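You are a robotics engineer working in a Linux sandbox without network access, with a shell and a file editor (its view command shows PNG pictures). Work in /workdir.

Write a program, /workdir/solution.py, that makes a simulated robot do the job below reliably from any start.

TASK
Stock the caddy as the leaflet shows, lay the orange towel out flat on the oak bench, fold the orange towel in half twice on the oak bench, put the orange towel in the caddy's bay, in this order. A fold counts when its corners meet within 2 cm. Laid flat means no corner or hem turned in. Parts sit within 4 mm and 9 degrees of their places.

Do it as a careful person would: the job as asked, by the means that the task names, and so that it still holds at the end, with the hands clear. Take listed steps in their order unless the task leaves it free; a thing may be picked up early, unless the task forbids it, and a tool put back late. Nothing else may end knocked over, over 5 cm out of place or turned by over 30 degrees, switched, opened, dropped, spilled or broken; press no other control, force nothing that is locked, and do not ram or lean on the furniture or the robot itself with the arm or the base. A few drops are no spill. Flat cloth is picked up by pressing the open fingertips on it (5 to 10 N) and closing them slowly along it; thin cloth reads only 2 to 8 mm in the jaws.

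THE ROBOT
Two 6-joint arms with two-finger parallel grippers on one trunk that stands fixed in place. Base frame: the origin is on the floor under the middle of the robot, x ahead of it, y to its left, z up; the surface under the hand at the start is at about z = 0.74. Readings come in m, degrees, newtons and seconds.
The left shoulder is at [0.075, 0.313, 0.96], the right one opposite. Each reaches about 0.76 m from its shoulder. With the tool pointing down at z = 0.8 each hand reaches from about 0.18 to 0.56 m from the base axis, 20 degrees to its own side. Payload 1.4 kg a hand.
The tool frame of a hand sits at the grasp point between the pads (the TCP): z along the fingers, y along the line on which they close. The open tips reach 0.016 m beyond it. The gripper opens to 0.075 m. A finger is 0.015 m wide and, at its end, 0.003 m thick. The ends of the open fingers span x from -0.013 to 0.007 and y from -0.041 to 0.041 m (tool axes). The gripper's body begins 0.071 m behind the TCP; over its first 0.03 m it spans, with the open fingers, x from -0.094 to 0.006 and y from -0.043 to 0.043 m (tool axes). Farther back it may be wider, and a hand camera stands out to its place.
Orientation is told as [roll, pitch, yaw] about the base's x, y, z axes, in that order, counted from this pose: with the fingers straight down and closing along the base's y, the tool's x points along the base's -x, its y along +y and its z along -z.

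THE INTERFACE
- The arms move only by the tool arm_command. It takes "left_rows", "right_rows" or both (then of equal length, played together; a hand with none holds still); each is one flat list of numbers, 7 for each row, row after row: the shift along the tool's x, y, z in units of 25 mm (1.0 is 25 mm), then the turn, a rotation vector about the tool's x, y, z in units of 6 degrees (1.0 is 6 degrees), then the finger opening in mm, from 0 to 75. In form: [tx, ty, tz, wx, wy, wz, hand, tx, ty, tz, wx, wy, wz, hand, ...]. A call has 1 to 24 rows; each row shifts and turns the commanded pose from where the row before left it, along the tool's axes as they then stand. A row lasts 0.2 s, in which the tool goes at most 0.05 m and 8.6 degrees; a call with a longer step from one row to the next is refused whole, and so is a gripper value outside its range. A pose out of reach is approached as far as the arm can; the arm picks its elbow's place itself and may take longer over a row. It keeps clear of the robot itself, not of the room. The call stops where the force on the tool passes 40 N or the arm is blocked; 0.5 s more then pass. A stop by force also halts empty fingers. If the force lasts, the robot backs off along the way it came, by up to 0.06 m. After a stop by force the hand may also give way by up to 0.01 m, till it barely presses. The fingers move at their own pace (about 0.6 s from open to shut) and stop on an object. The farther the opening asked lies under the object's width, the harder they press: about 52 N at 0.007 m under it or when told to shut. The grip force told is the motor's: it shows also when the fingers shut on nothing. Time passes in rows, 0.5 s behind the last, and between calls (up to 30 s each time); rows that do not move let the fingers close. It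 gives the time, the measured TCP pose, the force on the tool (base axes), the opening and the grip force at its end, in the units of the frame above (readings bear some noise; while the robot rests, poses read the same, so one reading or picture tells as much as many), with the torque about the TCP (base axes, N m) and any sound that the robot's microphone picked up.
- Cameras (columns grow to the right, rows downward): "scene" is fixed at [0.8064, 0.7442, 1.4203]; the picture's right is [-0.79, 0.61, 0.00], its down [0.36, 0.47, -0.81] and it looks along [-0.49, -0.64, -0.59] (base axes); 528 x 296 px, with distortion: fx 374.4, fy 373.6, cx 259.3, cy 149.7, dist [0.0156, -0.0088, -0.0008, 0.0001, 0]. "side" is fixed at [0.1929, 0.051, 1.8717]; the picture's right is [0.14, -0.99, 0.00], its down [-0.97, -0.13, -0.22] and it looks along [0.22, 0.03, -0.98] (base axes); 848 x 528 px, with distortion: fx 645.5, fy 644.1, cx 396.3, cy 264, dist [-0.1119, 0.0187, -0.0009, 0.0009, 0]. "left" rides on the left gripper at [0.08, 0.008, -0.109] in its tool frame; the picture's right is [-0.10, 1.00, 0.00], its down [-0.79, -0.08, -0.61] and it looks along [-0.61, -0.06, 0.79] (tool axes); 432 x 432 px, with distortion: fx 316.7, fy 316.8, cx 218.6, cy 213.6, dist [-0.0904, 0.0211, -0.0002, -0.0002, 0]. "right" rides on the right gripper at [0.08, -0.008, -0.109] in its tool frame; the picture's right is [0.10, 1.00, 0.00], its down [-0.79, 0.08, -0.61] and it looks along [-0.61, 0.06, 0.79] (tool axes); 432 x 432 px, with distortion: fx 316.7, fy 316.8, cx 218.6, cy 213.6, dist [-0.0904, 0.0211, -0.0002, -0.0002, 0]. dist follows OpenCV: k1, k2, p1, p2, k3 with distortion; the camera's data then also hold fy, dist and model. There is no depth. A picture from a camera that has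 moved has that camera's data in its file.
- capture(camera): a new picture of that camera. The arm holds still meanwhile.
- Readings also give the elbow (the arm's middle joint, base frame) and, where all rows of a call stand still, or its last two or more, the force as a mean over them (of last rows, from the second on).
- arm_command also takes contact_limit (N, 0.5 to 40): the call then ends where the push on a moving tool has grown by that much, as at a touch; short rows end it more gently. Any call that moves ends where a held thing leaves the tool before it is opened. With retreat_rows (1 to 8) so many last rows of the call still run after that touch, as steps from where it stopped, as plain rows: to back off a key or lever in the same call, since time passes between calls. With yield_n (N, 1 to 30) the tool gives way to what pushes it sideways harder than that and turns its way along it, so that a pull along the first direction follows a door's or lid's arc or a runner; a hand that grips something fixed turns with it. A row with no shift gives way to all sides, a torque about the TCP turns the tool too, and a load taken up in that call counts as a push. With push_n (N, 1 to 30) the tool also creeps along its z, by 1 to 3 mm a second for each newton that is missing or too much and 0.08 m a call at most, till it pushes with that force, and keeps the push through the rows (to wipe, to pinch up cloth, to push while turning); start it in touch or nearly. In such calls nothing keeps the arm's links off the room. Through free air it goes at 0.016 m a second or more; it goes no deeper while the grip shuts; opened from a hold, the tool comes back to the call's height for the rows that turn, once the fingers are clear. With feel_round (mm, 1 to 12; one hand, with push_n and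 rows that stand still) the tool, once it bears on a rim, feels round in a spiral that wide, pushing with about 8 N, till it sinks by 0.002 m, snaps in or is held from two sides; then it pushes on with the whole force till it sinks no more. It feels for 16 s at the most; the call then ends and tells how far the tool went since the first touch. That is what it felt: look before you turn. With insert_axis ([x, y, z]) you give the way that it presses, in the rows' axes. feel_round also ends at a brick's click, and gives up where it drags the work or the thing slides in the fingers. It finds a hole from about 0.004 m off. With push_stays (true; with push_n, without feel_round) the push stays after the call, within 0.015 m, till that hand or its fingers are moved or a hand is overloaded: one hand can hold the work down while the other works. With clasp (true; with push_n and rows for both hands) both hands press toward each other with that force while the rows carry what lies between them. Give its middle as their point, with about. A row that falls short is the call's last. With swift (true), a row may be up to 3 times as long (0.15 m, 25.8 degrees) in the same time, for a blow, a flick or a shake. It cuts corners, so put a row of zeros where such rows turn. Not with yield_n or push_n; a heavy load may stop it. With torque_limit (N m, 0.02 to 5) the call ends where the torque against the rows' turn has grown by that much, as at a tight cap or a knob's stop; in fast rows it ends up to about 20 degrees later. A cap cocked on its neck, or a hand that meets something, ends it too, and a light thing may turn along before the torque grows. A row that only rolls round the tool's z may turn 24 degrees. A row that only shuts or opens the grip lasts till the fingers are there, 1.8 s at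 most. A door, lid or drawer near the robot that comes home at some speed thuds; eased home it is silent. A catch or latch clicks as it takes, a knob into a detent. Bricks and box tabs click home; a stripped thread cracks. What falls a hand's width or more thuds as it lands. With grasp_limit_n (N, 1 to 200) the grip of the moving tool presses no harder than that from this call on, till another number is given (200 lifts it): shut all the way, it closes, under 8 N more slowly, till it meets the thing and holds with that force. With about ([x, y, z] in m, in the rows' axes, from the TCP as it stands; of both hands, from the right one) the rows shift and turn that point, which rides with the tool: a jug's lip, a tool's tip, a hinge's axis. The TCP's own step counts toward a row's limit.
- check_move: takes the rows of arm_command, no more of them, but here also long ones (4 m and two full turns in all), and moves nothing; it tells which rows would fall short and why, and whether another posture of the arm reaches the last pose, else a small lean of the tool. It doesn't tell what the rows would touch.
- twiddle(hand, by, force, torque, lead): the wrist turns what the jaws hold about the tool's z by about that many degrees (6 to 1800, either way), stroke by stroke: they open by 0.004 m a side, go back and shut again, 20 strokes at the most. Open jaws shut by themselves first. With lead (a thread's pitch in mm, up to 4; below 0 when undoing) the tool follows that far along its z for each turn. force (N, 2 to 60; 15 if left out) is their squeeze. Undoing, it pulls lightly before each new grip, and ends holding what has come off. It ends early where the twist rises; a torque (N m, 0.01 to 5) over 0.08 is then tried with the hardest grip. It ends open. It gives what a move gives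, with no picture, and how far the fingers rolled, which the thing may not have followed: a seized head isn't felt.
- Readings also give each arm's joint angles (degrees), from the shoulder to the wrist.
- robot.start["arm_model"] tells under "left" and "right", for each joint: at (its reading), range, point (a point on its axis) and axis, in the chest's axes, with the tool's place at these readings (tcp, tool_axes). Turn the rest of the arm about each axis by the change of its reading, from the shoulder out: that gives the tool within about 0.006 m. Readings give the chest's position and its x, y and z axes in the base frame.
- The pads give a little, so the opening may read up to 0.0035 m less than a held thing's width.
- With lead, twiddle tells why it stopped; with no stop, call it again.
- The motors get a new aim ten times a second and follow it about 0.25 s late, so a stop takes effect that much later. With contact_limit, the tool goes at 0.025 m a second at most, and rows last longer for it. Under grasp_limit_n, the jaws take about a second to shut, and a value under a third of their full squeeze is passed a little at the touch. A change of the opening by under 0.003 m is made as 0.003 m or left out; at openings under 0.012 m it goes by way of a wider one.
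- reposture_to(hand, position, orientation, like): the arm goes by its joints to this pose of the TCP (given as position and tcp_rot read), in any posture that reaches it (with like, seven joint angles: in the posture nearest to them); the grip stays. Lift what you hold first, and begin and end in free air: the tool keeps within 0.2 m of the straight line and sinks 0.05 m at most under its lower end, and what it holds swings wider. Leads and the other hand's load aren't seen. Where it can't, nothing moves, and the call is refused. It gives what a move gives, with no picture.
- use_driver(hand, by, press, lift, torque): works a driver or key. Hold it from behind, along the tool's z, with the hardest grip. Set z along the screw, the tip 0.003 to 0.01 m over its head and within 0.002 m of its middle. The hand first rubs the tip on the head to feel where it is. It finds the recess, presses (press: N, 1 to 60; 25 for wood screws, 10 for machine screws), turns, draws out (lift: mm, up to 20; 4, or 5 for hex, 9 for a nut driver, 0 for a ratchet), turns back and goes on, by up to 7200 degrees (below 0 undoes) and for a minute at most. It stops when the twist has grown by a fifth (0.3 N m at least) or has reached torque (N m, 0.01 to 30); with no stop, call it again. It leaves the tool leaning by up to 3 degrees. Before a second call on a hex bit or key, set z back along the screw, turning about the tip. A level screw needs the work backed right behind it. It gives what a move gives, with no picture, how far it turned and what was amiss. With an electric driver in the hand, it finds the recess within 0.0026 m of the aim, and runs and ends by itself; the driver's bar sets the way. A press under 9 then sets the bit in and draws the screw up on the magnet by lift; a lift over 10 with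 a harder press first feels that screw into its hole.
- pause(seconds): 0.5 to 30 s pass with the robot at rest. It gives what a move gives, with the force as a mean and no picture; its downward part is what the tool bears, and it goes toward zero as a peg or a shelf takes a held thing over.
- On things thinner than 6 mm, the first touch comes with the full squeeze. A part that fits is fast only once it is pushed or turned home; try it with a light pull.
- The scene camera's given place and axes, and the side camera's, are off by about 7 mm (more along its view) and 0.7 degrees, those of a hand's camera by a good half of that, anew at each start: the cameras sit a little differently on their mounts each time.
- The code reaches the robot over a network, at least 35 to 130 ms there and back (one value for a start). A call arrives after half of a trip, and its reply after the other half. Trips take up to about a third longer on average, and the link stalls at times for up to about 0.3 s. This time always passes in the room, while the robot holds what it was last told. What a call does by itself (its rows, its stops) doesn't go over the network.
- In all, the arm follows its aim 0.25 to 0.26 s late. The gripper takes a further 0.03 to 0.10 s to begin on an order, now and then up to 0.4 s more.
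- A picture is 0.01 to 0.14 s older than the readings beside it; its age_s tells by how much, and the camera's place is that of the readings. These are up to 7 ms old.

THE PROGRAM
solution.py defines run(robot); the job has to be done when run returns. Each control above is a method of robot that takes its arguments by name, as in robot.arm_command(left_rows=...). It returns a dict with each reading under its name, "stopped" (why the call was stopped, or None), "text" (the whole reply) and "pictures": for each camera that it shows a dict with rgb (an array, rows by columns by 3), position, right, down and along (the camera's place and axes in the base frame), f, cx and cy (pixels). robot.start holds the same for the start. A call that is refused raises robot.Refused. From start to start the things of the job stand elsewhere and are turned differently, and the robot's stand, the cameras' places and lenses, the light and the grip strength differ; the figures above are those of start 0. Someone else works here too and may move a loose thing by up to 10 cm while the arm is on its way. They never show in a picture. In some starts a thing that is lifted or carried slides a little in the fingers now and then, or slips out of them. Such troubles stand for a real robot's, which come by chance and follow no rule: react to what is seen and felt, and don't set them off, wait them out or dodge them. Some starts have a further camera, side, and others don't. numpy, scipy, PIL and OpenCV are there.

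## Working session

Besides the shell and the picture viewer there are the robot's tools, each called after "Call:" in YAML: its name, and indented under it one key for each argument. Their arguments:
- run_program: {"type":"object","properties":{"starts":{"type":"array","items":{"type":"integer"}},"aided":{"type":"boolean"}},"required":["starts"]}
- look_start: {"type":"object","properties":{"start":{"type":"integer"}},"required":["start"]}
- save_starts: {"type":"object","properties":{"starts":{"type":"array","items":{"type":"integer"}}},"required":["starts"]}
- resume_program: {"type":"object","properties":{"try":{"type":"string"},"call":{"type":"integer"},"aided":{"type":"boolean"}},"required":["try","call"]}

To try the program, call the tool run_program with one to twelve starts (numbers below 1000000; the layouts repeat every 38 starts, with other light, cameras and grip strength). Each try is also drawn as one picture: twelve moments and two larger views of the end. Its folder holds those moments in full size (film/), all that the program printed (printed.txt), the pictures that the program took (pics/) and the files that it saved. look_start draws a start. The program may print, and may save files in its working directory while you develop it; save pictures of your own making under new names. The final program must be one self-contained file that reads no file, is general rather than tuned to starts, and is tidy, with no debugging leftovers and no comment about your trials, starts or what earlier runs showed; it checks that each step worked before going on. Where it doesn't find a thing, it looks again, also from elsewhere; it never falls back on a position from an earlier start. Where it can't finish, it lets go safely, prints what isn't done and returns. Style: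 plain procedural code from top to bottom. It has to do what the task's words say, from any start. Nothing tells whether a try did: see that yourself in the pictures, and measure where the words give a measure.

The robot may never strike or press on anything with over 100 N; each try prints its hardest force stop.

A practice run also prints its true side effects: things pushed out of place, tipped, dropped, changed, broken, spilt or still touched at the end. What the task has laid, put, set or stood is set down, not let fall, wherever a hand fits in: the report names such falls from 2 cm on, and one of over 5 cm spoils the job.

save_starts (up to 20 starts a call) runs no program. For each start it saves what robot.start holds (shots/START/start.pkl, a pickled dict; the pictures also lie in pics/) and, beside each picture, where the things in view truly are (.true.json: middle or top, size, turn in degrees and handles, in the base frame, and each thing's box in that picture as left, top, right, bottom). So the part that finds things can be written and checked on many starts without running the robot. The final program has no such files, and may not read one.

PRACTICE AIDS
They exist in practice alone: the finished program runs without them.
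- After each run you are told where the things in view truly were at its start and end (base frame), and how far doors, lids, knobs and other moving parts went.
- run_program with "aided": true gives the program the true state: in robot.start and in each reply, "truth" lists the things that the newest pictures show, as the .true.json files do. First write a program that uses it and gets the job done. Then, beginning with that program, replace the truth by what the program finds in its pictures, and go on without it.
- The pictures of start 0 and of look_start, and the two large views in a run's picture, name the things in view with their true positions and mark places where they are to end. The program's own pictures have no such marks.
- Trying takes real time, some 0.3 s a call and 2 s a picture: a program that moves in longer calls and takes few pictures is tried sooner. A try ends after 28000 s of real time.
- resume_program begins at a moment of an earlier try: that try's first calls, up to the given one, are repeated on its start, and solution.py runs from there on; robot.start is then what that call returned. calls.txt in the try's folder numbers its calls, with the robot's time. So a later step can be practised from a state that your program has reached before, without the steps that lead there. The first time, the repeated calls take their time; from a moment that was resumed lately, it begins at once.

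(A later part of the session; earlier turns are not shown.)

```bash
cd /workdir; sed -n 420,951p src/towel.py | head -c 29000
```

```text
    return has_cloth(stations[0], least) and all(np.linalg.norm((hold_now(hand) - hold)[:3]) < 0.04 for hand, hold in stations[-1].items())


def put_down(hands):
    """Lowers the hands, and what cloth they still hold, to the nearest free part of the bench, and lets go there."""
    log('PUT DOWN', [width_now(hand) for hand in hands])  #dev
    here = {hand: hold_now(hand) for hand in hands}
    shifts = sorted((np.array([x, y, 0]) for x in np.arange(-0.2, 0.21, 0.02) for y in np.arange(-0.5, 0.51, 0.02)), key=np.linalg.norm)
    places = {hand: np.array([*hold[:2], CLOTH_Z + 0.025]) for hand, hold in here.items()}
    shift = next((shift for shift in shifts for points in [shift + list(places.values())]
                  if gaps(points, ("towel", "bench")).min() > 0.06 and points[:, 0].min() > max(state["front"] + 0.04, 0.27)), shifts[0])
    if any(width_now(hand) > THINNEST for hand in hands):
        carry([station({hand: shifted(hold, shift) for hand, hold in here.items()}),
               station({hand: np.array([*(places[hand] + shift), hold[3], 10, 0]) for hand, hold in here.items()})], -1)
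    release({hand: np.zeros(3) for hand in hands}, 0.05)


# ---------------------------------------------------------------- making room

def patch_points(middle, ahead):
    span = np.linspace(-SIDE / 2, SIDE / 2, 11)
    return middle + np.array([[a, b] for a in span for b in span if max(abs(a), abs(b)) > SIDE / 2 - 0.001]) @ [ahead, cross(UP, ahead)]


def best_patch():
    """The best patch of the bench for the spread towel: its merit, its middle and the way that its far hem faces."""
    def merits(patch):
        _, middle, ahead = patch
        yield GOOD - 25 * max(0.0, middle[1] - 0.08) - 40 * max(0.0, 0.035 - middle[1])
        for without, more, liked in ((("leaflet",), 0.0, 0.04), ((), 0.008, 0.024)):
            room = gaps(patch_points(middle, ahead), ("bench", "towel") + without).min() + more
            yield min(GOOD * room / liked, (room - 0.01) / 0.0005)
        for hand, side in (("right", -1), ("left", 1)):
            holds = [np.array([*(middle + (SIDE / 2 - 0.012) * ahead + side * (SIDE / 2 - inset) * cross(UP, ahead)), bearing(ahead) - side * yaw, tilt, 0])
                     for inset in (0.025, 0.055) for yaw, tilt in ((60, 18), (60, 30), (45, 24), (45, 30), (45, 36))]
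            yield best_of(holds, lambda hold: [3 + ease(hand, hold)])[0]

    best = max(state["front"] + 0.018, 0.27)
    patches = [(abs(y - 0.05) + 0.006 * abs(turn) + 3 * abs(near - best), np.array([near + SIDE / 2 * (1 + math.sin(math.radians(abs(turn)))), y, CLOTH_Z]), heading(turn))
               for turn in (0, -6, 6, -12, 12) for near in best + np.arange(-0.035, 0.03, 0.007) if near > state["front"] + 0.008 for y in np.arange(-0.1, 0.2, 0.008)]
    merit, (_, middle, ahead) = best_of(sorted(patches, key=lambda patch: patch[0]), merits)
    return merit, middle, ahead


def see_tray():
    """Finds the tray anew."""
    park("right")
    for distance in (0.33, 0.42):
        at = state["things"]["tray"]["at"]
        views = [view for turn in (-25, 25) for view in [look_at("left", at, turn, -5, distance)] if view]
        tray = views and find_tray(views, at)
        log('tray', tray and (tray['at'].round(3), round(bearing(tray['axes'][:, 0])), round(tray['score'], 2)), TRUTH.get(NM['tray'], {}).get('centre'), TRUTH.get(NM['tray'], {}).get('yaw'))  #dev
        if tray:
            state["things"]["tray"] = dict(tray, name="tray")
            return True
    return False


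def slide_tray(goal):
    """The left hand takes the empty tray by the middle of a long wall and slides it to the goal."""
    for _ in range(3):
        tray = state["things"].pop("tray")
        shift, across = goal - tray["at"], tray["axes"][:, 1] * np.sign(tray["axes"][1, 1])
        wall = tray["at"] + (TRAY_HALF[1] - 0.003) * across + 0.007 * UP
        hold = best_of([np.array([*wall, bearing(across) - 90, tilt, 0]) for tilt in sorted(LOW_TILTS, key=abs)], lambda hold: (ease("left", hold), ease("left", shifted(hold, shift))))[1]
        state["things"]["tray"], state["grip"]["left"] = tray, 40.0
        travel("left", hold_pose(above(hold, 0.04)))
        lead([{"left": above(hold, 0.004)}], 0.008)
        settle("left", hold_pose(hold)[0], 0.0015)
        set_grip(["left"], 0.0, grasp_limit_n=200)
        log('tray held', width_now('left'), state['reply']['left_contact_force']); look('left')  #dev
        lead([{"left": shifted(hold_now("left"), shift + 0.001 * UP)}], 0.008, touching=True)
        look('left')  #dev
        set_grip(["left"], 0.03)
        lead([{"left": above(hold_now("left"), 0.05)}], 0.01)
        tray["at"] = goal
        if see_tray() and np.linalg.norm(state["things"]["tray"]["at"] - goal) < 0.015:
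            return True
    return False


def make_room():
    """Chooses the patch for the towel, and slides the tray aside if it leaves too little room."""
    seen = "tray" in state["things"] and see_tray()
    merit, *patch = best_patch()
    if seen and merit < GOOD - 0.5:
        tray = state["things"].pop("tray")
        better, *wider = best_patch()
        state["things"]["tray"] = tray
        if better > merit + 0.5:
            state["tray home"] = tray["at"]
            places = [tray["at"] + [0, y, 0] for y in np.arange(0.02, max(0.03, state["left end"] - 0.06 - tray["at"][1]), 0.01)]
            slide_tray(max(places, key=lambda at: min(gap_to_box(dict(tray, at=at), TRAY_HALF, TRAY_TOP, patch_points(*wider)).min(), 0.045)))
            merit, *patch = best_patch()
    log('patch', merit, patch)  #dev
    return patch


# ---------------------------------------------------------------- laying flat
# Two corners are pinched, and the towel is hung from them, drawn taut and led down a slope, so that its free end lands
# first. From a heap that leaves a hem straight, and hung by a whole hem the towel lies flat.

CORNER_PINCHES = ((0.05, 0.008), (0.06, 0.012), (0.07, 0.014))
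LEAST_SPAN = 0.2


def slope_to(middle, way):
    """The points of the slope on which a hanging towel is laid on the patch, clear of the leaflet and of the bench's edge."""
    top, foot = -0.19, 0.135
    if way[0] > 0.7:
        top = max(top, 0.235 - middle[0])
    if way[0] < -0.7:
        top = next((along for along in np.arange(top, -0.12, 0.005) if gaps(np.array([middle + along * way + side * cross(UP, way) for side in (-0.15, 0.15)]),
                                                                          ("bench", "towel", "tray", "caddy") + SUPPLIES).min() > 0.035), -0.12)
        foot = min(top + 0.325, middle[0] - max(state["front"] + 0.035, 0.25))
    return [middle + top * way + 0.337 * UP] + [middle + (top + part * (foot - top)) * way + (0.29 - 0.285 * part) * UP for part in (0, 0.25, 0.55, 0.88, 1)]


def plan_hanging(cloth, a, b, ahead, opening, margin):
    """The holds at these two corners, after their merit, and the way that the towel is then laid."""
    plans = [(-math.inf, None, None)]
    for corners, way in (({"left": b, "right": a}, ahead), ({"left": a, "right": b}, -ahead)):
        yaw = bearing(corners["left"] - corners["right"]) - 90
        if abs(wrap(yaw - bearing(ahead))) < 115:
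            merit, holds = best_station({hand: hold_options(hand, pinch_places(cloth, corners[hand], yaw - 12 * side, opening, margin), 15, LOW_TILTS, opening)
                                         for hand, side in SIDES.items()})
            plans.append((merit - 0.01 * abs(wrap(yaw - bearing(ahead))), holds, way))
    return max(plans, key=lambda plan: plan[0])


def hang_and_lay(holds, way, middle, ahead, opening):
    """Hangs the towel from the holds and lays it on the patch, the held hem facing that way."""
    chord, start = (holds["left"] - holds["right"])[:3], (holds["left"] + holds["right"])[:3] / 2
    span, turn = np.linalg.norm(chord), wrap(bearing(ahead) + 90 - bearing(chord))
    turns = {hand: np.clip(wrap(hold[3] + turn - bearing(ahead)), -50, 50) + bearing(ahead) - hold[3] for hand, hold in holds.items()}
    slope, left = slope_to(middle, way), cross(UP, ahead)

    def pair(point, width, part=1.0):
        return station({hand: np.array([*(point + side * width / 2 * heading(bearing(chord) + part * turn)), holds[hand][3] + part * turns[hand], 25, 0]) for hand, side in SIDES.items()})

    pivot = np.array([0.42, 0.6 * middle[1], CLOTH_Z])
    done = carry([pair(start + min(1.0, 2 * part) * (pivot - start) + height * UP, span - 0.01 * part, part)
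                  for part, height in ((0.0, 0.06), (0.25, 0.16), (0.5, 0.23), (0.75, 0.28), (1.0, 0.31))] + [pair(slope[0], span - 0.01)], THINNEST, 0.02)
    snap('hung', ('scene',))  #dev
    if done:
        top = pair(slope[0], span + 0.02)
        for wanted in np.arange(span, 0.45, 0.012):
            lead([{hand: shifted(top[hand], side * (wanted - span - 0.02) / 2 * left) for hand, side in SIDES.items()}], touching=True)
            taut = np.linalg.norm((hold_now("left") - hold_now("right"))[:3])
            log('span', round(wanted, 3), round(taut, 4), width_now('left'), width_now('right'))  #dev
            if wanted - taut > 0.011 or not has_cloth(holds, THINNEST):
                break
        snap('taut', ('scene',))  #dev
        done = carry([pair(point, min(taut, SIDE)) for point in slope[1:]], -1, 0.02)
        snap('lain', ('scene',))  #dev
    if done:
        release({hand: side * left for hand, side in SIDES.items()}, opening, 0.022, way)
    else:
        put_down(holds)
    note_towel(middle, ahead)


def on_caddy(points):
    return gap_to_box(state["things"]["caddy"], CADDY_HALF, CADDY_TOP, points).min() < 0


def draw_out(cloth, facing, middle, opening, margin):
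    """One hand takes the corner that faces this way and draws the towel out long across the patch. False if it catches nothing."""
    plans = []
    for turn in (0, 90, 180, 270):
        corner = cloth["outline"][np.argmax(cloth["outline"] @ heading(facing + turn))]
        corner = corner + (CADDY_FLOOR - BENCH_Z) * UP * on_caddy(corner[None])
        for hand in OTHER:
            merit, hold = hold_options(hand, pinch_places(cloth, corner, bearing(corner - ARM_BASE[hand]), opening, margin), 15, LOW_TILTS, opening)[0]
            plans.append((min(merit, 0.1 * merit) - 0.01 * turn, hand, hold))
    _, hand, hold = max(plans, key=lambda plan: plan[0])
    log('draw out', hand, hold.round(3))  #dev
    if not pinch({hand: hold}, opening, 8, np.zeros(3), THINNEST):
        return False
    way = heading(90 * SIDES[hand])
    points = [np.minimum(point, [1, 0.19 if hand == "right" else 1, 2]) for point in slope_to(np.array([0.42, *middle[1:]]), way)]
    slope = [np.array([*point, bearing(point - ARM_BASE[hand]), 20, 0]) for point in points]
    lifted = [shifted(hold, part * (slope[0] - hold)[:3] * [1, 1, 0] + height * UP) for part, height in ((0, 0.08), (0.1, 0.22), (0.3, 0.32))]
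    if carry([station({hand: step}) for step in lifted + slope], THINNEST, 0.02):
        release({hand: way}, opening)
    else:
        put_down([hand])
    note_towel(middle)
    return True


def corner_pairs(cloth, facing, held):
    """Pairs of corners to hang the towel by, after their faults: whole hems, best the far one but not the one last held, and the outermost corners to each side."""
    pairs = [(fault + np.interp(out[0], (-1, 0, 1), (2, 4, 0)) + 6 * (held is not None and out @ held > 0.7), a, b) for fault, a, b in whole_hems(cloth) for out in [cross(unit(b - a), UP)]]
    points = np.array([corner["at"] for corner in corners_of(cloth)] if len(corners_of(cloth)) > 2 else cloth["outline"])
    for quarter in range(4):
        ends = [points[np.argmax(points @ np.array([heading(facing + 90 * quarter + side) for side in (-spread, spread)]).T, axis=0)] for spread in (45, 65, 85)]
        pairs += [(11 + 2 * quarter, a, b) for a, b in ends if np.linalg.norm(b - a) > LEAST_SPAN][:1]
    return sorted(pairs, key=lambda pair: pair[0])


def plan_laying(cloth, facing, held, missed, ahead, opening, margin):
    """The best holds to hang the towel by, and the way to lay it, or None if the hands can't well take any. Pairs that were missed come last."""
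    plans = []
    for fault, a, b in corner_pairs(cloth, facing, held):
        fault += 4 * sum(np.linalg.norm((a + b) / 2 - place) < 0.04 for place in missed[1:])
        if not plans or 0.3 * GOOD - fault > max(plan[0] for plan in plans):
            merit, holds, way = plan_hanging(cloth, a, b, ahead, opening, margin)
            plans += [(min(merit, 0.3 * merit) - fault, holds, way)] * bool(merit > -5)
            log('pair', round(fault, 1), a[:2].round(3), b[:2].round(3), round(merit, 1), holds and {h[0]: v[[0, 1, 3, 4]].round(3).tolist() for h, v in holds.items()})  #dev
    return max(plans, key=lambda plan: plan[0], default=(0, None, None))[1:]


def is_ready(cloth, middle, ahead, passes):
    """Whether the towel lies flat on its patch, with room round it to be folded. Less is asked with each pass that was made."""
    planned, room = (gaps(points, ("bench", "towel", "leaflet")).min() for points in (patch_points(middle, ahead), cloth["outline"]))
    log('room', round(planned, 3), round(room, 3), round(cloth["outline"][:, 0].min() - state["front"], 3))  #dev
    return (is_flat(cloth) and cloth["area"] > (1.008 - 0.003 * passes) * SIDE ** 2 and np.linalg.norm(cloth["middle"] - middle) < 0.04
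            and room > min(planned - 0.01, 0.024) - 0.002 * passes and cloth["outline"][:, 0].min() > state["front"] - 0.012 - 0.002 * passes)


def open_strip(cloth, middle, ahead):
    """Hangs the once folded towel by the near corners of its top layer alone, and lays it on the patch."""
    box, opening = box_of(cloth), 0.04
    first = int(np.argmin(box[:, 0] + np.roll(box[:, 0], -1)))
    for _ in range(4):
        merit, holds, way = plan_hanging(cloth, box[first], box[(first + 1) % 4], ahead, opening, 0.016)
        log('open strip', opening, round(merit, 1), holds)  #dev
        if merit < -5:
            return
        felt = pinch(holds, opening, 7, np.zeros(3), THINNEST)
        if felt and max(width_now(hand) for hand in holds) < 0.0058:
            snap('pinched', ('scene',))  #dev
            return hang_and_lay(felt, way, middle, ahead, 0.05)
        if felt:
            log('THICK')  #dev
            release({hand: np.zeros(3) for hand in holds}, opening)
        opening += -0.005 if felt else 0.004


def lay_flat(middle, ahead):
    """Spreads the towel on the patch. Gives it as it is then seen, or None."""
    missed, held, opened = [], None, -9
    for count in range(20):
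        cloth = see_towel()
        if not cloth or is_ready(cloth, middle, ahead, count):
            return cloth
        if count > opened + 2 and shows_as(cloth, (0.13, 0.28), (0.2, 0.35), 0.9, 0.035):
            open_strip(cloth, middle, ahead)
            missed, held, opened = [], None, count
            continue
        opening, margin = CORNER_PINCHES[len(missed) % 3]
        holds, way = plan_laying(cloth, 15 + 90 * (count - len(missed)), held, missed, ahead, opening, margin)
        if not holds or len(missed) > 3 or cloth["area"] < 0.32 * SIDE ** 2:
            missed, held = [] if draw_out(cloth, 225 + 90 * (count - len(missed)), middle, opening, margin) else missed + [cloth["middle"]], None
        elif felt := pinch(holds, opening, 8, np.zeros(3), THINNEST):
            snap('pinched', ('scene',))  #dev
            hang_and_lay(felt, way, middle, ahead, 0.05)
            missed, held = [], way
        else:
            missed.append((holds["left"] + holds["right"])[:3] / 2)
    return None


# ---------------------------------------------------------------- folding
# A hem is pinched across, with the outer finger on the bench just beyond it, so that only a curl stands in the jaws.
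# It is carried over in an arc, and the hand leans on to lay that curl out flat.

PLY = 0.006
# The three legs of a hem's way, rows of the part of the way and the height above its end: when it is turned over, and when it is only set right.
ARC = (((0.14, 0.045), (0.37, 0.08), (0.63, 0.08), (0.84, 0.05)), ((0.97, 0.012),), ((1.0, 0.0),))
HOP = (((0.0, 0.02),), ((1.0, 0.01),), ((1.0, 0.0),))
# By the number of layers: the opening, the push, how far beyond the hem the outer fingertip stands, at what level and how much
# lower than the inner one, how far the hand leans over as it closes, and the least that the shut jaws read when they hold them all.
PINCHES = {1: {"opening": 0.048, "push": 7, "beyond": 0.005, "level": BENCH_Z, "step": 0.0035, "scoop": 0, "least": THINNEST},
           2: {"opening": 0.054, "push": 12, "beyond": 0.006, "level": BENCH_Z, "step": 0.0075, "scoop": 0, "least": 0.0035},
           4: {"opening": 0.074, "push": 12, "beyond": 0.008, "level": BENCH_Z, "step": 0.013, "scoop": 32, "least": 0.0135}}


def leaning(yaw, way, angle):
    """The lean that lays the hand over toward the way."""
    return -angle * float(heading(yaw + 90) @ way)


def edge_options(hand, cloth, points, outward, twists, how):
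    """Holds across the towel's edge at one of these points and with one of these twists, the first liked best."""
    opening, places = how["opening"], []
    for rank, point in enumerate(points):
        edge = point + np.clip(depth_in(cloth, [point])[0], -0.01, 0.01) * outward
        for order, twist in enumerate(twists):
            out = heading(bearing(outward) + twist)
            middle = np.array([*(edge + (how["beyond"] / (out @ outward) - opening / 2) * out)[:2], how["level"] + how["step"] / 2])
            places += [(0.8 * rank + 0.6 * order, middle, yaw, leaning(yaw, out, math.degrees(how["step"] / opening))) for yaw in wrap(bearing(out) + np.array([-90, 90]))]
    options = hold_options(hand, places, 10, LOW_TILTS, opening)
    return sorted(((merit - 0.15 * (how["scoop"] - scoop_for(hand, hold, opening, -outward, how["scoop"])), hold) for merit, hold in options), key=lambda option: -option[0])


def pinch_hem(holds, inward, how):
    return pinch(holds, how["opening"], how["push"], inward, how["least"], how["scoop"])


def mirrored(vector, way):
    return vector - 2 * (vector @ way) * way


def arc(holds, ends, way, parts, over):
    """The stations on which the hands carry a hem to the ends. If it is turned over, they turn and lean with it."""
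    stations = []
    for part, height in parts:
        wishes = {}
        for hand, hold in holds.items():
            yaw = hold[3] + over * part * wrap(bearing(mirrored(heading(hold[3]), way)) - hold[3])
            wishes[hand] = np.array([*(hold[:3] + part * (ends[hand] - hold[:3]) + height * UP), yaw, min(hold[4], 20) if over else hold[4], leaning(yaw, way, 35 * over * part)])
        stations.append(station(wishes))
    return stations


def edges_at(corner, outward, aside, farther=False):
    """Stretches of the two edges that meet in this corner, rows of two ends and the way outward. Those farther off, if asked for, come first."""
    near = [(corner - 0.008 * aside, corner - 0.05 * aside, outward), (corner - 0.006 * outward, corner - 0.036 * outward, aside)]
    across = corner - (SIDE / 2 + 0.003) * aside
    return [(corner - 0.05 * aside, corner - 0.12 * aside, outward), (across - 0.006 * outward, across - 0.036 * outward, -aside)] * farther + near


def lay_hem(holds, ends, way, how, legs, edges):
    """Carries the held hem to lie at the ends, and lets go of it. Twice on the way each hand looks at the edges that it is to meet, and follows them.

    Gives how far these had moved, or None if the hem was lost."""
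    moved = {hand: np.zeros(3) for hand in holds}
    for parts, step, most in zip(legs, (0.015, 0.01, 0.006), (0.04, 0.008, 0)):
        stations = arc(holds, {hand: end + moved[hand] for hand, end in ends.items()}, way, parts, legs is ARC)
        if not carry(stations, 0.7 * how["least"], step):
            return put_down(holds)
        for hand in holds if most else ():
            view, change = look(hand), np.zeros(3)
            for start, end, outward in edges[hand]:
                change += edge_shift(view, start + moved[hand] + change, end + moved[hand] + change, outward) * outward
            moved[hand] += np.clip(change, -most, most)
        if most: snap('over' if most > 0.02 else 'low', ('scene',))  #dev
    for hand, hold in stations[-1].items():
        settle(hand, hold_pose(off_trunk(hand, hold))[0], 0.002)
        log('down', hand, np.round(hold_now(hand), 4), np.round(hold, 4), moved[hand].round(4)); look(hand)  #dev
    snap('down', ('scene',))  #dev
    release({hand: way for hand in holds}, how["opening"] + 0.012, how.get("stroke", 0.03), rise=0.006 * (len(holds) > 1))
    return moved


def fold_once(cloth, misses):
    """Both hands take the far corners and lay them on the near ones. Gives where these then lie, or None.

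    The top layer is laid a little to the right: it is the inner one of the second fold, and then comes out longer on the left."""
    box = box_of(cloth)
    near, far = (dict(zip(("right", "left"), sorted(part, key=lambda corner: corner[1]))) for part in np.split(box[np.argsort(box[:, 0])], 2))
    way = unit(sum(near.values()) - sum(far.values()))
    outward = {hand: unit(far[hand] - far[OTHER[hand]]) for hand in far}
    how = dict(PINCHES[1], opening=PINCHES[1]["opening"] + 0.006 * misses)
    merit, holds = best_station({hand: edge_options(hand, cloth, far[hand] - np.outer((0.01, 0.025, 0.045), outward[hand]), -way, side * np.array([45, 37, 55, 30]), how)
                                 for hand, side in SIDES.items()})
    log('fold1', round(merit, 1), holds)  #dev
    holds = pinch_hem(holds, way, how)
    if not holds:
        return None
    log('holds', holds); snap('1pinched', ('scene',))  #dev
    aims = {"left": 0.004 * way + 0.006 * outward["right"], "right": 0.010 * way + 0.014 * outward["right"]}
    ends = {hand: np.append((near[hand] + mirrored(hold[:3] - far[hand], way) + aims[hand])[:2], hold[2] + 2 * PLY) for hand, hold in holds.items()}
    note_towel(box.mean(0) + SIDE / 4 * way, way, (SIDE / 4, SIDE / 2))
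    moved = lay_hem(holds, ends, way, how, ARC, {hand: edges_at(corner, way, outward[hand]) for hand, corner in near.items()})
    return moved and {hand: corner + moved[hand] - 0.002 * (way + outward[hand]) for hand, corner in near.items()}


def fold_again(cloth, corners, misses):
    """One hand takes the strip's left end, near its loose corners, and lays these on the corners at its right end.

    Gives the outer corner of the lower half and how far from it the topmost corner belongs, or None."""
    (taken, (_, leftward)), (met, ways) = corner_of(cloth, heading(180)), corner_of(cloth, heading(-90))
    way, near, plans = unit(met - taken), ways[1], []
    (upper, _), (lower, outer) = bounds(corners["left"], ways), bounds(corners["right"], ways)
    how = dict(PINCHES[2], opening=PINCHES[2]["opening"] + 0.006 * misses)
    for hand in OTHER:
        merit, hold = edge_options(hand, cloth, taken - np.outer((0.042, 0.06, 0.078), near), leftward, (0, -12, 12), how)[0]
        ends = [(0.06 * (30 - lean), met + mirrored(hold[:3] - taken, way) + 0.025 * UP, hold[3], leaning(hold[3], way, lean)) for lean in (30, 15, 0)]
        plans.append((min(merit, hold_options(hand, ends, 10, LOW_TILTS)[0][0]) + (hand == "left"), hand, hold))
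    log('fold2', how['opening'], [(round(p[0], 1), p[1], p[2].round(3)) for p in plans])  #dev
    _, hand, hold = max(plans, key=lambda plan: plan[0])
    park(OTHER[hand])
    holds = pinch_hem({hand: hold}, way, how)
    if not holds:
        return None
    log('holds', holds); snap('2pinched', ('scene',))  #dev
    note_towel(cloth["middle"] + SIDE / 4 * way, way, (SIDE / 4, SIDE / 4))
    state["hems"], outer[2] = way, BENCH_Z + PLY
    end = lower + mirrored(holds[hand][:3] - upper, way) - 0.003 * way
    moved = lay_hem(holds, {hand: np.append(end[:2], holds[hand][2] + 4 * PLY)}, way, how, ARC, {hand: edges_at(outer, way, near, True)})
    return moved and (outer + moved[hand] - 0.002 * (way + near), lower - outer + mirrored(upper - corners["left"][0], way) - 0.012 * way + 0.002 * (way + near))


def trim(cloth, top, under, lie, floor, step):
    """One hand takes the upper half of the twice folded towel by its hems and lays it so that its top corner lies that far from the corner under it.

    The outer fingertip passes over the lower half, by so much lower than the inner one. Gives what the jaws read and where the corner under it lies."""
    corner, (way, near) = corner_of(cloth, state["hems"])
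    how = dict(PINCHES[2], opening=0.06, push=10, beyond=min(0.004, (top - corner) @ way + 0.016), level=floor + 0.0125 - step, step=step, least=0.0056, stroke=VAR['stroke'])
    plans = [(merit, hand, hold) for hand in OTHER for merit, hold in edge_options(hand, cloth, corner - np.outer((0.042, 0.06, 0.078), near), way, (0, -12, 12), how)[:1]]
    log('trim', step, round(how['beyond'], 4), how['stroke'], (top[:2] * 1000).round(1), (under[:2] * 1000).round(1), (lie[:2] * 1000).round(1), [(round(p[0], 1), p[1], p[2].round(3)) for p in plans])  #dev
    merit, hand, hold = max(plans, key=lambda plan: plan[0])
    if merit < -4:
        return None, under
    park(OTHER[hand])
    holds = pinch({hand: hold}, how["opening"], how["push"], -way, THINNEST)
    width = width_now(hand) if holds else 0.0
    log('holds', holds, width); snap('tpinched', ('scene',))  #dev
    if not how["least"] < width < 0.0113:
        if holds:
            release({hand: way}, how["opening"])
        return width, under
    holds[hand][2], under = floor + 0.025, np.append(under[:2], floor + PLY)
    end = holds[hand][:3] + (under + lie - top) * [1, 1, 0]
    moved = lay_hem(holds, {hand: end}, way, how, HOP, {hand: edges_at(under + 0.002 * (way + near), way, near, True)})
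    return width, under + (moved[hand] if moved else 0)


# ---------------------------------------------------------------- stowing
# The folded towel is pinched across the side where its four hems lie, so that none of them can slide. It hangs from there,
# is carried over the supplies and led down a ramp into the bay, so that its last fold lands first.

HANGING = 0.16
RAMP = ((0.0, 0.19), (-0.08, 0.17), (-0.085, 0.135), (-0.04, 0.085), (0.005, 0.04), (0.02, 0.024))


def bay_middle():
    caddy = state["things"]["caddy"]
    return np.array([*(caddy["at"] + caddy["axes"][:, :2] @ BAY_MIDDLE[:2])[:2], CADDY_FLOOR])


def hem_options(cloth):
    """The right hand's holds across the four hems of the folded towel, and the way that these face."""
    corner, (outward, near) = corner_of(cloth, state["hems"])
    return edge_options("right", cloth, [corner - 0.078 * near], outward, (0,), PINCHES[4]), outward


def shove(cloth):
    """Sets the open fingers on the folded towel and slides it to the left, away from the supplies."""
    start, shift = np.array([*cloth["middle"][:2], BENCH_Z + PINCHES[4]["step"]]), 0.09 * heading(90)
    options = [(hand, np.array([*start, yaw, tilt, 0])) for yaw in (0, -20, 20, -40, 40) for tilt in sorted(LOW_TILTS, key=abs) for hand in ("right", "left")]
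    hand, hold = best_of(options, lambda option: (ease(option[0], shifted(option[1], part * shift), 0.07) for part in (0, 1)))[1]
    log('shove', hand, hold.round(3))  #dev
    park(OTHER[hand])
    if touch_down(hand, hold, 0.07, 5):
        rub({hand: [shifted(hold_now(hand), part * shift) for part in np.linspace(0, 1, 16)[1:]]}, 5)
        note_towel(start + shift, half=(SIDE / 4, SIDE / 4))
    lead([{hand: above(hold_now(hand), 0.05)}], 0.008)


def ramp_into_bay(hold, turn, way, aside):
    """The holds on the ramp, after their merit. Each keeps the tilt with which the towel was taken as far as the arm's reach lets it."""
    merits, ramp = [], []
    for ahead, height in RAMP:
        steps = [np.array([*(bay_middle() + ahead * way + aside * cross(UP, way) + height * UP), hold[3] + turn, hold[4] + more, 0]) for more in (0, 6, -6, 12, -12, 21, 30)]
        merit, step = best_of(steps, lambda step: [min(GOOD, merit + 2, 4 * merit + 2) - (0.06 + 0.003 / height) * abs(step[4] - hold[4])
                                                   for merit in [ease("right", step, PINCHES[4]["opening"] if height < 0.03 else 0.04)]])
        merits.append(merit)
        ramp.append(step)
    return min(merits), ramp


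def plan_stowing(cloth):
    """The right hand's way with the folded towel: the holds from its hems up, those on the ramp, and the way that the hems face now and then."""
    (options, outward), along, plans = hem_options(cloth), bearing(state["things"]["caddy"]["axes"][:, 0]), []
    for merit, hold in options:
        lifted = [shifted(hold, height * UP - back * outward) * [1, 1, 1, 1, 1, 0] for back, height in ((0.03, 0.08), (0.05, 0.17))]
        merit, aside = min(merit, 2 * ease("right", lifted[-1]) + 4), (hold[:3] - box_of(cloth).mean(0)) @ cross(UP, outward)
        for quarte
```

```bash
cd /workdir; cat src/move.py
```

```text
# ---------------------------------------------------------------- moving
# Rows are steps from the commanded pose, which is kept in state["aim"]. Friction holds each joint back by its
# lag, so the aim leads by that much along the way the joint last turned.

LAG = np.array([0.3, 0.8, 0.55, 0.4, 0.35, 0.35])
STIFFNESS = np.radians([80, 80, 80, 10, 10, 10])
BACKLASH = np.array([0.1, 0, 0, 0, 0, 0])
STILL = [0.0] * 6


def read_pose(hand):
    reply = state["reply"]
    return np.array(reply[hand + "_position"]), Rotation.from_euler("xyz", reply[hand + "_tcp_rot"], degrees=True).as_matrix() @ TOOL_DOWN


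def joints_now(hand):
    return joints_for(hand, *read_pose(hand)) + state["loose"][hand]


def tool_now(hand):
    return true_pose(hand, joints_now(hand))


def width_now(hand):
    return state["reply"][hand + "_grip_width"]


def play(rows, **options):
    """Plays rows, a list for each hand; tells why they were stopped, if they were."""
    for first in range(0, len(next(iter(rows.values()))), 24):
        flat = {hand + "_rows": [float(x) for row in part[first:first + 24] for x in row] for hand, part in rows.items()}
        before = {hand: joints_now(hand) for hand in rows}
        state["reply"] = state["robot"].arm_command(**flat, **options)
        for hand in rows:
            state["loose"][hand] = np.clip(before[hand] - joints_for(hand, *read_pose(hand)), -BACKLASH, BACKLASH)
        if state["reply"]["stopped"] or "out of reach" in state["reply"]["text"]:
            for hand in rows:
                state["aim"][hand] = read_pose(hand)
            return state["reply"]["stopped"] or "out of reach"
    return None


def command(paths, touching=False, opening=None):
    """Leads each hand through its list of joint readings; the lists are equally long. The fingers go evenly to the opening, if one is given."""
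    aims, runs = {}, {}
    for hand, path in paths.items():
        last, way, runs[hand] = joints_now(hand), state["way"][hand], np.zeros(6)
        aims[hand] = [state["aim"][hand]]
        for q in path:
            moving = np.abs(q - last) > 0.06
            turned = np.where(moving, np.sign(q - last), way)
            runs[hand] = np.where(turned == way, runs[hand], 0) + np.abs(q - last) * moving
            way, last = turned, np.where(moving, q, last)
            aims[hand].append(pose_for(hand, q + LAG * way))
        state["way"][hand], state["aim"][hand] = way, aims[hand][-1]
    rows = {hand: [] for hand in paths}
    for k in range(len(path)):
        steps = {hand: (a[k + 1][0] - a[k][0], rotvec(a[k][1].T @ a[k + 1][1])) for hand, a in aims.items()}
        count = max(int(max(np.linalg.norm(shift) / 0.048, np.linalg.norm(turn) / 0.145)) + 1 for shift, turn in steps.values())
        for hand, (shift, turn) in steps.items():
            for part in range(count):
                axes = aims[hand][k][1] @ rot(turn * part / count)
                rows[hand].append([*(shift @ axes / count / 0.025), *(np.degrees(turn) / count / 6), state["grip"][hand]])
    for hand in paths:
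        rows[hand].append(STILL + [state["grip"][hand]])
        if opening is not None:
            rows[hand] = [row[:6] + [1000 * width] for row, width in zip(rows[hand], np.linspace(np.clip(width_now(hand), 0, 0.075), opening, len(rows[hand])))]
            state["grip"][hand] = 1000 * opening
    stopped = play(rows)
    for hand, path in paths.items():
        if not stopped and not touching:
            state["loose"][hand] = np.where(runs[hand] > 0.6, -BACKLASH * state["way"][hand], state["loose"][hand])
            q, aimed = joints_now(hand), joints_for(hand, *state["aim"][hand])
            missed = np.linalg.norm(pose_for(hand, q)[0] - pose_for(hand, path[-1])[0]) > 0.02
            state["aim"][hand] = pose_for(hand, np.where((runs[hand] > 0.4) | missed, q + LAG * state["way"][hand], aimed))
        log('move', hand[0], len(rows[hand]), 't' * touching, np.round(tool_now(hand)[0], 4), np.round((tool_now(hand)[0] - true_pose(hand, path[-1])[0]) * 1000, 1), round(width_now(hand) * 1000, 1), stopped or '', extra())  #dev
    return stopped


def set_grip(hands, opening, **options):
    for hand in hands:
        state["grip"][hand] = opening * 1000.0
    return play({hand: [STILL + [opening * 1000.0]] for hand in hands}, **options)


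def levers(hand, point, q=None):
    """How a point of the tool moves for each degree of each joint."""
    q = joints_now(hand) if q is None else q
    places = np.array([p + R @ point for p, R in (pose_for(hand, q + 0.1 * e) for e in np.eye(7, 6, -1))])
    return (places[1:] - places[0]).T / 0.1


def aim_at(hand, q, count=1):
    """Takes the aim to these joint readings in so many rows. Gives how far the tool went."""
    before, start, rows = joints_now(hand), tool_now(hand)[0], []
    count = max(count, steps_between(state["aim"][hand], pose_for(hand, q), 0.03))
    for between in np.linspace(joints_for(hand, *state["aim"][hand]), q, count + 1)[1:]:
        (p, R), aim = state["aim"][hand], pose_for(hand, between)
        rows.append([*((aim[0] - p) @ R / 0.025), *(np.degrees(rotvec(R.T @ aim[1])) / 6), state["grip"][hand]])
        state["aim"][hand] = aim
    play({hand: rows + [STILL + [state["grip"][hand]]]})
    turned = joints_now(hand) - before
    state["way"][hand] = np.where(np.abs(turned) > 0.08, np.sign(turned), state["way"][hand])
    log('nudge', hand[0], np.round((tool_now(hand)[0] - start) * 1000, 1), np.round(state['reply'][hand + '_contact_force'], 1), state['reply']['stopped'] or '')  #dev
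    return tool_now(hand)[0] - start


def nudge(hand, down, aside=(0, 0, 0)):
    """Lowers the aim by a small step and shifts it with the least turn of the joints. Gives how far the tool went."""
    p, R = state["aim"][hand]
    point = state["held"][hand]["at"] if state["held"][hand] else np.zeros(3)
    return aim_at(hand, joints_for(hand, p - down * UP, R) + np.linalg.pinv(levers(hand, point)) @ aside)


def give_of(hand, point, force, q=None):
    """How far the joints give when the tool's point bears straight down with this force."""
    return -force * np.degrees(levers(hand, point, q)[2]) / STIFFNESS


def bearing_down(hand, point, force):
    """The aim, as joint readings, at which the tool's point bears straight down with this force."""
    turns = give_of(hand, point, force)
    return joints_now(hand) + turns + np.clip(turns, -LAG, LAG)


def press(hand, point, force):
    """Bears down on what the tool's point touches. Gives how far the tool went."""
    return aim_at(hand, bearing_down(hand, point, force), 2)


def relax(hand):
    """Gives way to the force on the tool, for when the robot has moved the aim by itself."""
    for _ in range(4):
        state["aim"][hand], force = read_pose(hand), np.array(state["reply"][hand + "_contact_force"])
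        if np.linalg.norm(force) < 4.5:
            return
        aim_at(hand, joints_for(hand, *read_pose(hand)) + 0.6 * np.degrees(force @ levers(hand, np.zeros(3))) / STIFFNESS, 2)
    state["aim"][hand] = read_pose(hand)


def poses_between(a, b, count):
    turn = rotvec(a[1].T @ b[1])
    return [(a[0] + (b[0] - a[0]) * k / count, a[1] @ rot(turn * k / count)) for k in range(1, count + 1)]


def steps_between(a, b, step):
    return int(max(np.linalg.norm(b[0] - a[0]) / step, np.linalg.norm(rotvec(a[1].T @ b[1])) / 0.12)) + 1


def straight(hand, a, b, step):
    return [read_joints(hand, *pose) for pose in poses_between(a, b, steps_between(a, b, step))]


def by_joints(hand, a, b, step):
    count = int(max(np.abs(b - a).max() / 6.5, np.linalg.norm(pose_for(hand, a)[0] - pose_for(hand, b)[0]) / step)) + 1
    return [a + (b - a) * k / count for k in range(1, count + 1)]


def slide(hand, goal, step=0.02):
    """Moves the tool in a straight line."""
    return command({hand: straight(hand, tool_now(hand), goal, step)})


def settle(hand, place, within):
    """Corrects the tool's place till it is within so much of the one wanted."""
    for _ in range(6):
        off = place - tool_now(hand)[0]
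        if np.linalg.norm(off * [1, 1, 0.6]) < within:
            break
        nudge(hand, 0.0, np.clip(off, -0.004, 0.004))


def look(hand):
    picture = state["robot"].capture(camera=hand)
    view = hand_view(hand, picture["pictures"][hand], width_now(hand))
    view["joints"] = view["joints"] + state["loose"][hand]
    place_view(view)
    keep(view, picture)  #dev
    return view


# ---------------------------------------------------------------- keeping clear

ENVELOPES = {"yellow": [(0.078, 0.012), (0.108, 0.0165)], "white": [(0.086, 0.016)], "red": [(0.074, 0.025), (0.086, 0.017), (0.128, 0.005)],
             "blue": [(0.09, 0.018), (0.128, 0.0105)], "pink": [(0.108, 0.011)], "purple": [(0.055, 0.0135), (0.084, 0.0085)], "green": [(0.056, 0.026)]}
HAND_BALLS = np.array([[-0.044, 0, -0.125, 0.04], [0.088, 0, -0.118, 0.026], [-0.005, 0, -0.003, 0.02]]
                      + [[x, side * y, z, r] for side in (-1, 1) for x, y, z, r in ((-0.045, 0.075, -0.07, 0.03), (-0.06, 0.02, -0.04, 0.022))])
HAND_HULL = np.array([[x, side * y, z] for side in (-1, 1) for y, z, xs in ((0.065, -0.06, (-0.094, -0.043, 0.008)), (0.065, -0.12, (-0.094, 0.008)), (0.054, -0.022, (-0.055, 0.008)),
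                                                                          (0.043, 0.016, (-0.015, 0.008)), (0.004, -0.119, (0.05, 0.1))) for x in xs])
WALL_Y = -0.6


@functools.lru_cache(None)
def gripper_balls(millimetres):
    """The gripper as balls in tool axes, rows of place and radius: first the two blades, then the rest."""
    half, blades = millimetres / 2000.0, []
    for back in np.linspace(0, 0.058, 7):
        low, high = max(-0.09, -0.009 - 1.45 * back), 0.007 - 0.09 * back
        for s in np.linspace(-1, 1, 2 + int((high - low) / 0.016)):
            thick = 0.003 + back * (0.12 + 0.26 * (1 - s * s))
            blades += [[(low + high + s * (high - low)) / 2, side * y, 0.016 - back, 0.0] for side in (-1, 1) for y in (half, half + thick)]
    outer = max(0.046, half + 0.024)
    rest = [[x, y, z, 0.004] for x in (-0.09, -0.067, -0.044, -0.021, 0.002) for y in np.linspace(-outer, outer, 9) for z in (-0.066, -0.097)]
    rest += [[x, y, -0.048, 0.004] for x in (-0.07, -0.044, -0.018) for y in (-outer, -half - 0.014, half + 0.014, outer)]
    rest += [[-0.044, 0, z, 0.042] for z in (-0.125, -0.16, -0.19)] + [[x, 0, -0.128, 0.009] for x in (0.0, 0.015, 0.03, 0.045, 0.06)]
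    return np.array(blades), np.array(rest + [[0.088, 0, -0.118, 0.03]])


def supply_balls(thing):
    angle = np.linspace(0, 2 * math.pi, 8, endpoint=False)
    heights = np.linspace(0, HEIGHTS[thing["name"]], 6)
    radii = [next(r for top, r in ENVELOPES[thing["name"]] if top >= h - 1e-6) for h in heights]
    own = np.array([[r * math.cos(a), r * math.sin(a), h] for h, r in zip(heights, radii) for a in angle])
    return np.column_stack([thing["at"] + own @ thing["axes"].T, np.zeros(len(own))])


def outside(a, b):
    """Distance from a body, given the distances beyond two of its faces that meet squarely."""
    return np.hypot(np.maximum(a, 0), np.maximum(b, 0)) + np.minimum(np.maximum(a, b), 0)


def gap_to_supply(thing, points):
    own = (points - thing["at"]) @ thing["axes"]
    out = np.hypot(own[:, 0], own[:, 1])
    return np.min([outside(out - r, np.maximum(own[:, 2] - top, -own[:, 2])) for top, r in ENVELOPES[thing["name"]]], axis=0)


def gap_to_box(thing, half, top, points):
    own = np.abs((points - thing["at"]) @ thing["axes"])
    return outside(outside(own[:, 0] - half[0], own[:, 1] - half[1]), points[:, 2] - top)


def gaps(points, without=()):
    """Distance of each point from all that stands about, but for what is named in without."""
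    found = [points[:, 1] - WALL_Y, outside(points[:, 0] - 0.14, points[:, 2] - 0.93)]
    if "bench" not in without:
        found.append(points[:, 2] - BENCH_Z)
    for name, thing in state["things"].items():
        if name in without:
            continue
        if name in PROFILES:
            found.append(gap_to_supply(thing, points))
        elif name == "leaflet":
            x, y, z = ((points - thing["at"]) @ thing["axes"]).T
            face = np.max([z * math.cos(LEAFLET_SLOPE) - x * math.sin(LEAFLET_SLOPE), z - LEAFLET_TOP, x - 0.22], axis=0)
            found.append(outside(face, np.abs(y) - LEAFLET_HALF) - 0.006)
        elif name == "caddy":
            in_bay = np.min(BAY_HALF - np.abs(((points - thing["at"]) @ thing["axes"])[:, :2] - BAY_MIDDLE[:2]), axis=1)
            found.append(np.maximum(gap_to_box(thing, CADDY_HALF, CADDY_TOP, points), np.minimum(in_bay, points[:, 2] - CADDY_FLOOR)))
        else:
            half, top = (TRAY_HALF, TRAY_TOP) if name == "tray" else (thing["half"], thing["top"])
            found.append(gap_to_box(thing, half, top, points))
    return np.min(found, axis=0)


def arm_parts(hand, pose, q):
    """The elbow, the wrist, and the way of the link beyond the wrist."""
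    out = heading(q[0])
    upper, link = (math.sin(a) * out + math.cos(a) * UP for a in np.radians([q[1], q[1] + q[2] + q[3]]))
    return ARM_BASE[hand] + SHOULDER_OUT * out + UPPER_ARM * upper, pose[0] - pose[1] @ WRIST_TO_TCP - WRIST_LINK * link, link


def arm_balls(hand, q):
    """The forearm, the wrist's motors and the gripper as a few balls, rows of place and radius."""
    p, R = pose_for(hand, q)
    elbow, wrist, link = arm_parts(hand, (p, R), q)
    hinge = cross(link, heading(q[0] + 90))
    arm = [[*(elbow + part * (wrist - elbow)), 0.05] for part in (0, 0.25, 0.5, 0.75)]
    arm += [[*(wrist + along * link + out * hinge), r] for along, out, r in ((0, 0, 0.055), (0.037, 0.06, 0.035), (0.074, 0.006, 0.036), (0.074, 0.066, 0.038))]
    return np.vstack([arm, np.column_stack([p + HAND_BALLS[:, :3] @ R.T, HAND_BALLS[:, 3]])])


def apart(a, b):
    """The distance between two sets of balls."""
    return float((np.linalg.norm(a[:, None, :3] - b[:, :3], axis=2) - a[:, None, 3] - b[:, 3]).min())


def to_trunk(pose):
    """How far the hand is from where the robot stops it short of the rail that runs across its front."""
    x, _, z = (pose[0] + HAND_HULL @ pose[1].T).T
    return float(np.minimum(outside(x - 0.161, z - 0.872), outside(x - 0.045, z - 1.0)).min())


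def clearance(hand, pose, opening, held=None, without=(), q=None):
    """The least distance of the hand, its forearm and what it holds from anything else."""
    p, R = pose
    balls = np.vstack(gripper_balls(round(opening * 1000)) + ((supply_balls(held),) if held else ()))
    elbow, wrist, _ = arm_parts(hand, pose, joints_for(hand, p, R) if q is None else q)
    points = np.vstack([p + balls[:, :3] @ R.T, wrist + np.linspace(0, 0.8, 5)[:, None] * (elbow - wrist)])
    camera = points[len(balls) - (len(supply_balls(held)) if held else 0) - 1]
    own_arm = np.linalg.norm((camera - ARM_BASE[hand])[:2]) - 0.085
    return min(float((gaps(points, without) - np.append(balls[:, 3], [0.045] * 5)).min()), own_arm, 1.5 * to_trunk(pose))


def within_reach(hand, pose):
    return min(joint_margin(read_joints(hand, *pose)), joints_for(hand, *pose)[2] - JOINT_LOW[2] + 6)


def raised(hand, pose, z):
    """The pose at height z or above, drawn toward the arm as far as its reach needs."""
    p = np.array([pose[0][0], pose[0][1], max(z, pose[0][2])])
    for _ in range(12):
        if z <= pose[0][2] or within_reach(hand, (p, pose[1])) > 0:
            break
        p = p + 0.015 * unit((ARM_BASE[hand] - p) * [1, 1, 0])
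    return p, pose[1]


def travel(hand, goal, without=()):
    """Takes the hand to the goal by the lowest way that keeps clear of everything."""
    start, held = tool_now(hand), state["held"][hand]
    opening, step = max(width_now(hand), state["grip"][hand] / 1000.0), 0.028 if held else 0.04
    ends = [(pose[0], clearance(hand, pose, opening, held, without)) for pose in (start, goal)]
    best, other = None, arm_balls(OTHER[hand], joints_now(OTHER[hand]))
    for lift in np.arange(0, 0.25, 0.03):
        z = min(start[0][2], goal[0][2]) + lift
        up, over = raised(hand, start, z), raised(hand, goal, z)
        first, second = read_joints(hand, *up), read_joints(hand, *over)
        path = straight(hand, start, up, 0.02) + [first] if z > start[0][2] + 0.005 else []
        path += by_joints(hand, first, second, step)
        path += [second] + straight(hand, over, goal, 0.02) if z > goal[0][2] + 0.005 else [read_joints(hand, *goal)]
        spare = 1.0
        for q in by_halves(path):
            pose = true_pose(hand, q)
            need = min([0.025] + [gap + 0.25 * np.linalg.norm(pose[0] - p) for p, gap in ends]) - 0.003
            spare = min(spare, clearance(hand, pose, opening, held, without, q) - need, (joint_margin(q) + 3) / 500, apart(arm_balls(hand, q), other) - 0.008)
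        if best is None or spare > best[0]:
            best = spare, path
        if spare >= 0:
            break
    log('travel', hand[0], round(lift, 2), round(best[0], 3), np.round([e[1] for e in ends], 3))  #dev
    return command({hand: best[1]})


def by_halves(path):
    return path + [(a + b) / 2 for a, b in zip(path, path[1:])]


def park(hand):
    side = np.sign(ARM_BASE[hand][1])
    if side * tool_now(hand)[0][1] < 0.36 or tool_now(hand)[0][2] < 0.93:
        travel(hand, (np.array([0.29, side * 0.39, 0.97]), tool_axes(side * 15, 0)))


def lookout(hand, target, turn, tilt, distance):
    """A clear pose from which the hand's camera sees the target, near the wanted turn from the arm's way, tilt and distance."""
    place, _ = mount_of(hand)
    yaw, best = bearing(target - ARM_BASE[hand]), None
    options = [(abs(more) + 0.7 * abs(lean) + 200 * farther + 40 * (1 - part), more, lean, farther, part) for more in (0, 10, 20, 30, 40)
               for lean in (0, -12, 12) for farther in (0, 0.04, 0.09, 0.15) for part in (1.0, 0.5)]
    for _, more, lean, farther, part in sorted(options):
        R = tool_axes(yaw + part * turn, tilt + more, lean)
        pose = target - R @ (place + (distance + farther) * unit([-0.38, -0.04 * np.sign(place[1]), 0.92])), R
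        if within_reach(hand, pose) > 2 and clearance(hand, pose, state["grip"][hand] / 1000.0, state["held"][hand]) > state["berth"]:
            best = pose
            break
    return best


def look_at(hand, target, turn=0, tilt=0, distance=0.28):
    pose = lookout(hand, np.asarray(target, float), turn, tilt, distance)
    if pose is None:
        return None
    travel(hand, pose)
    return look(hand)
```

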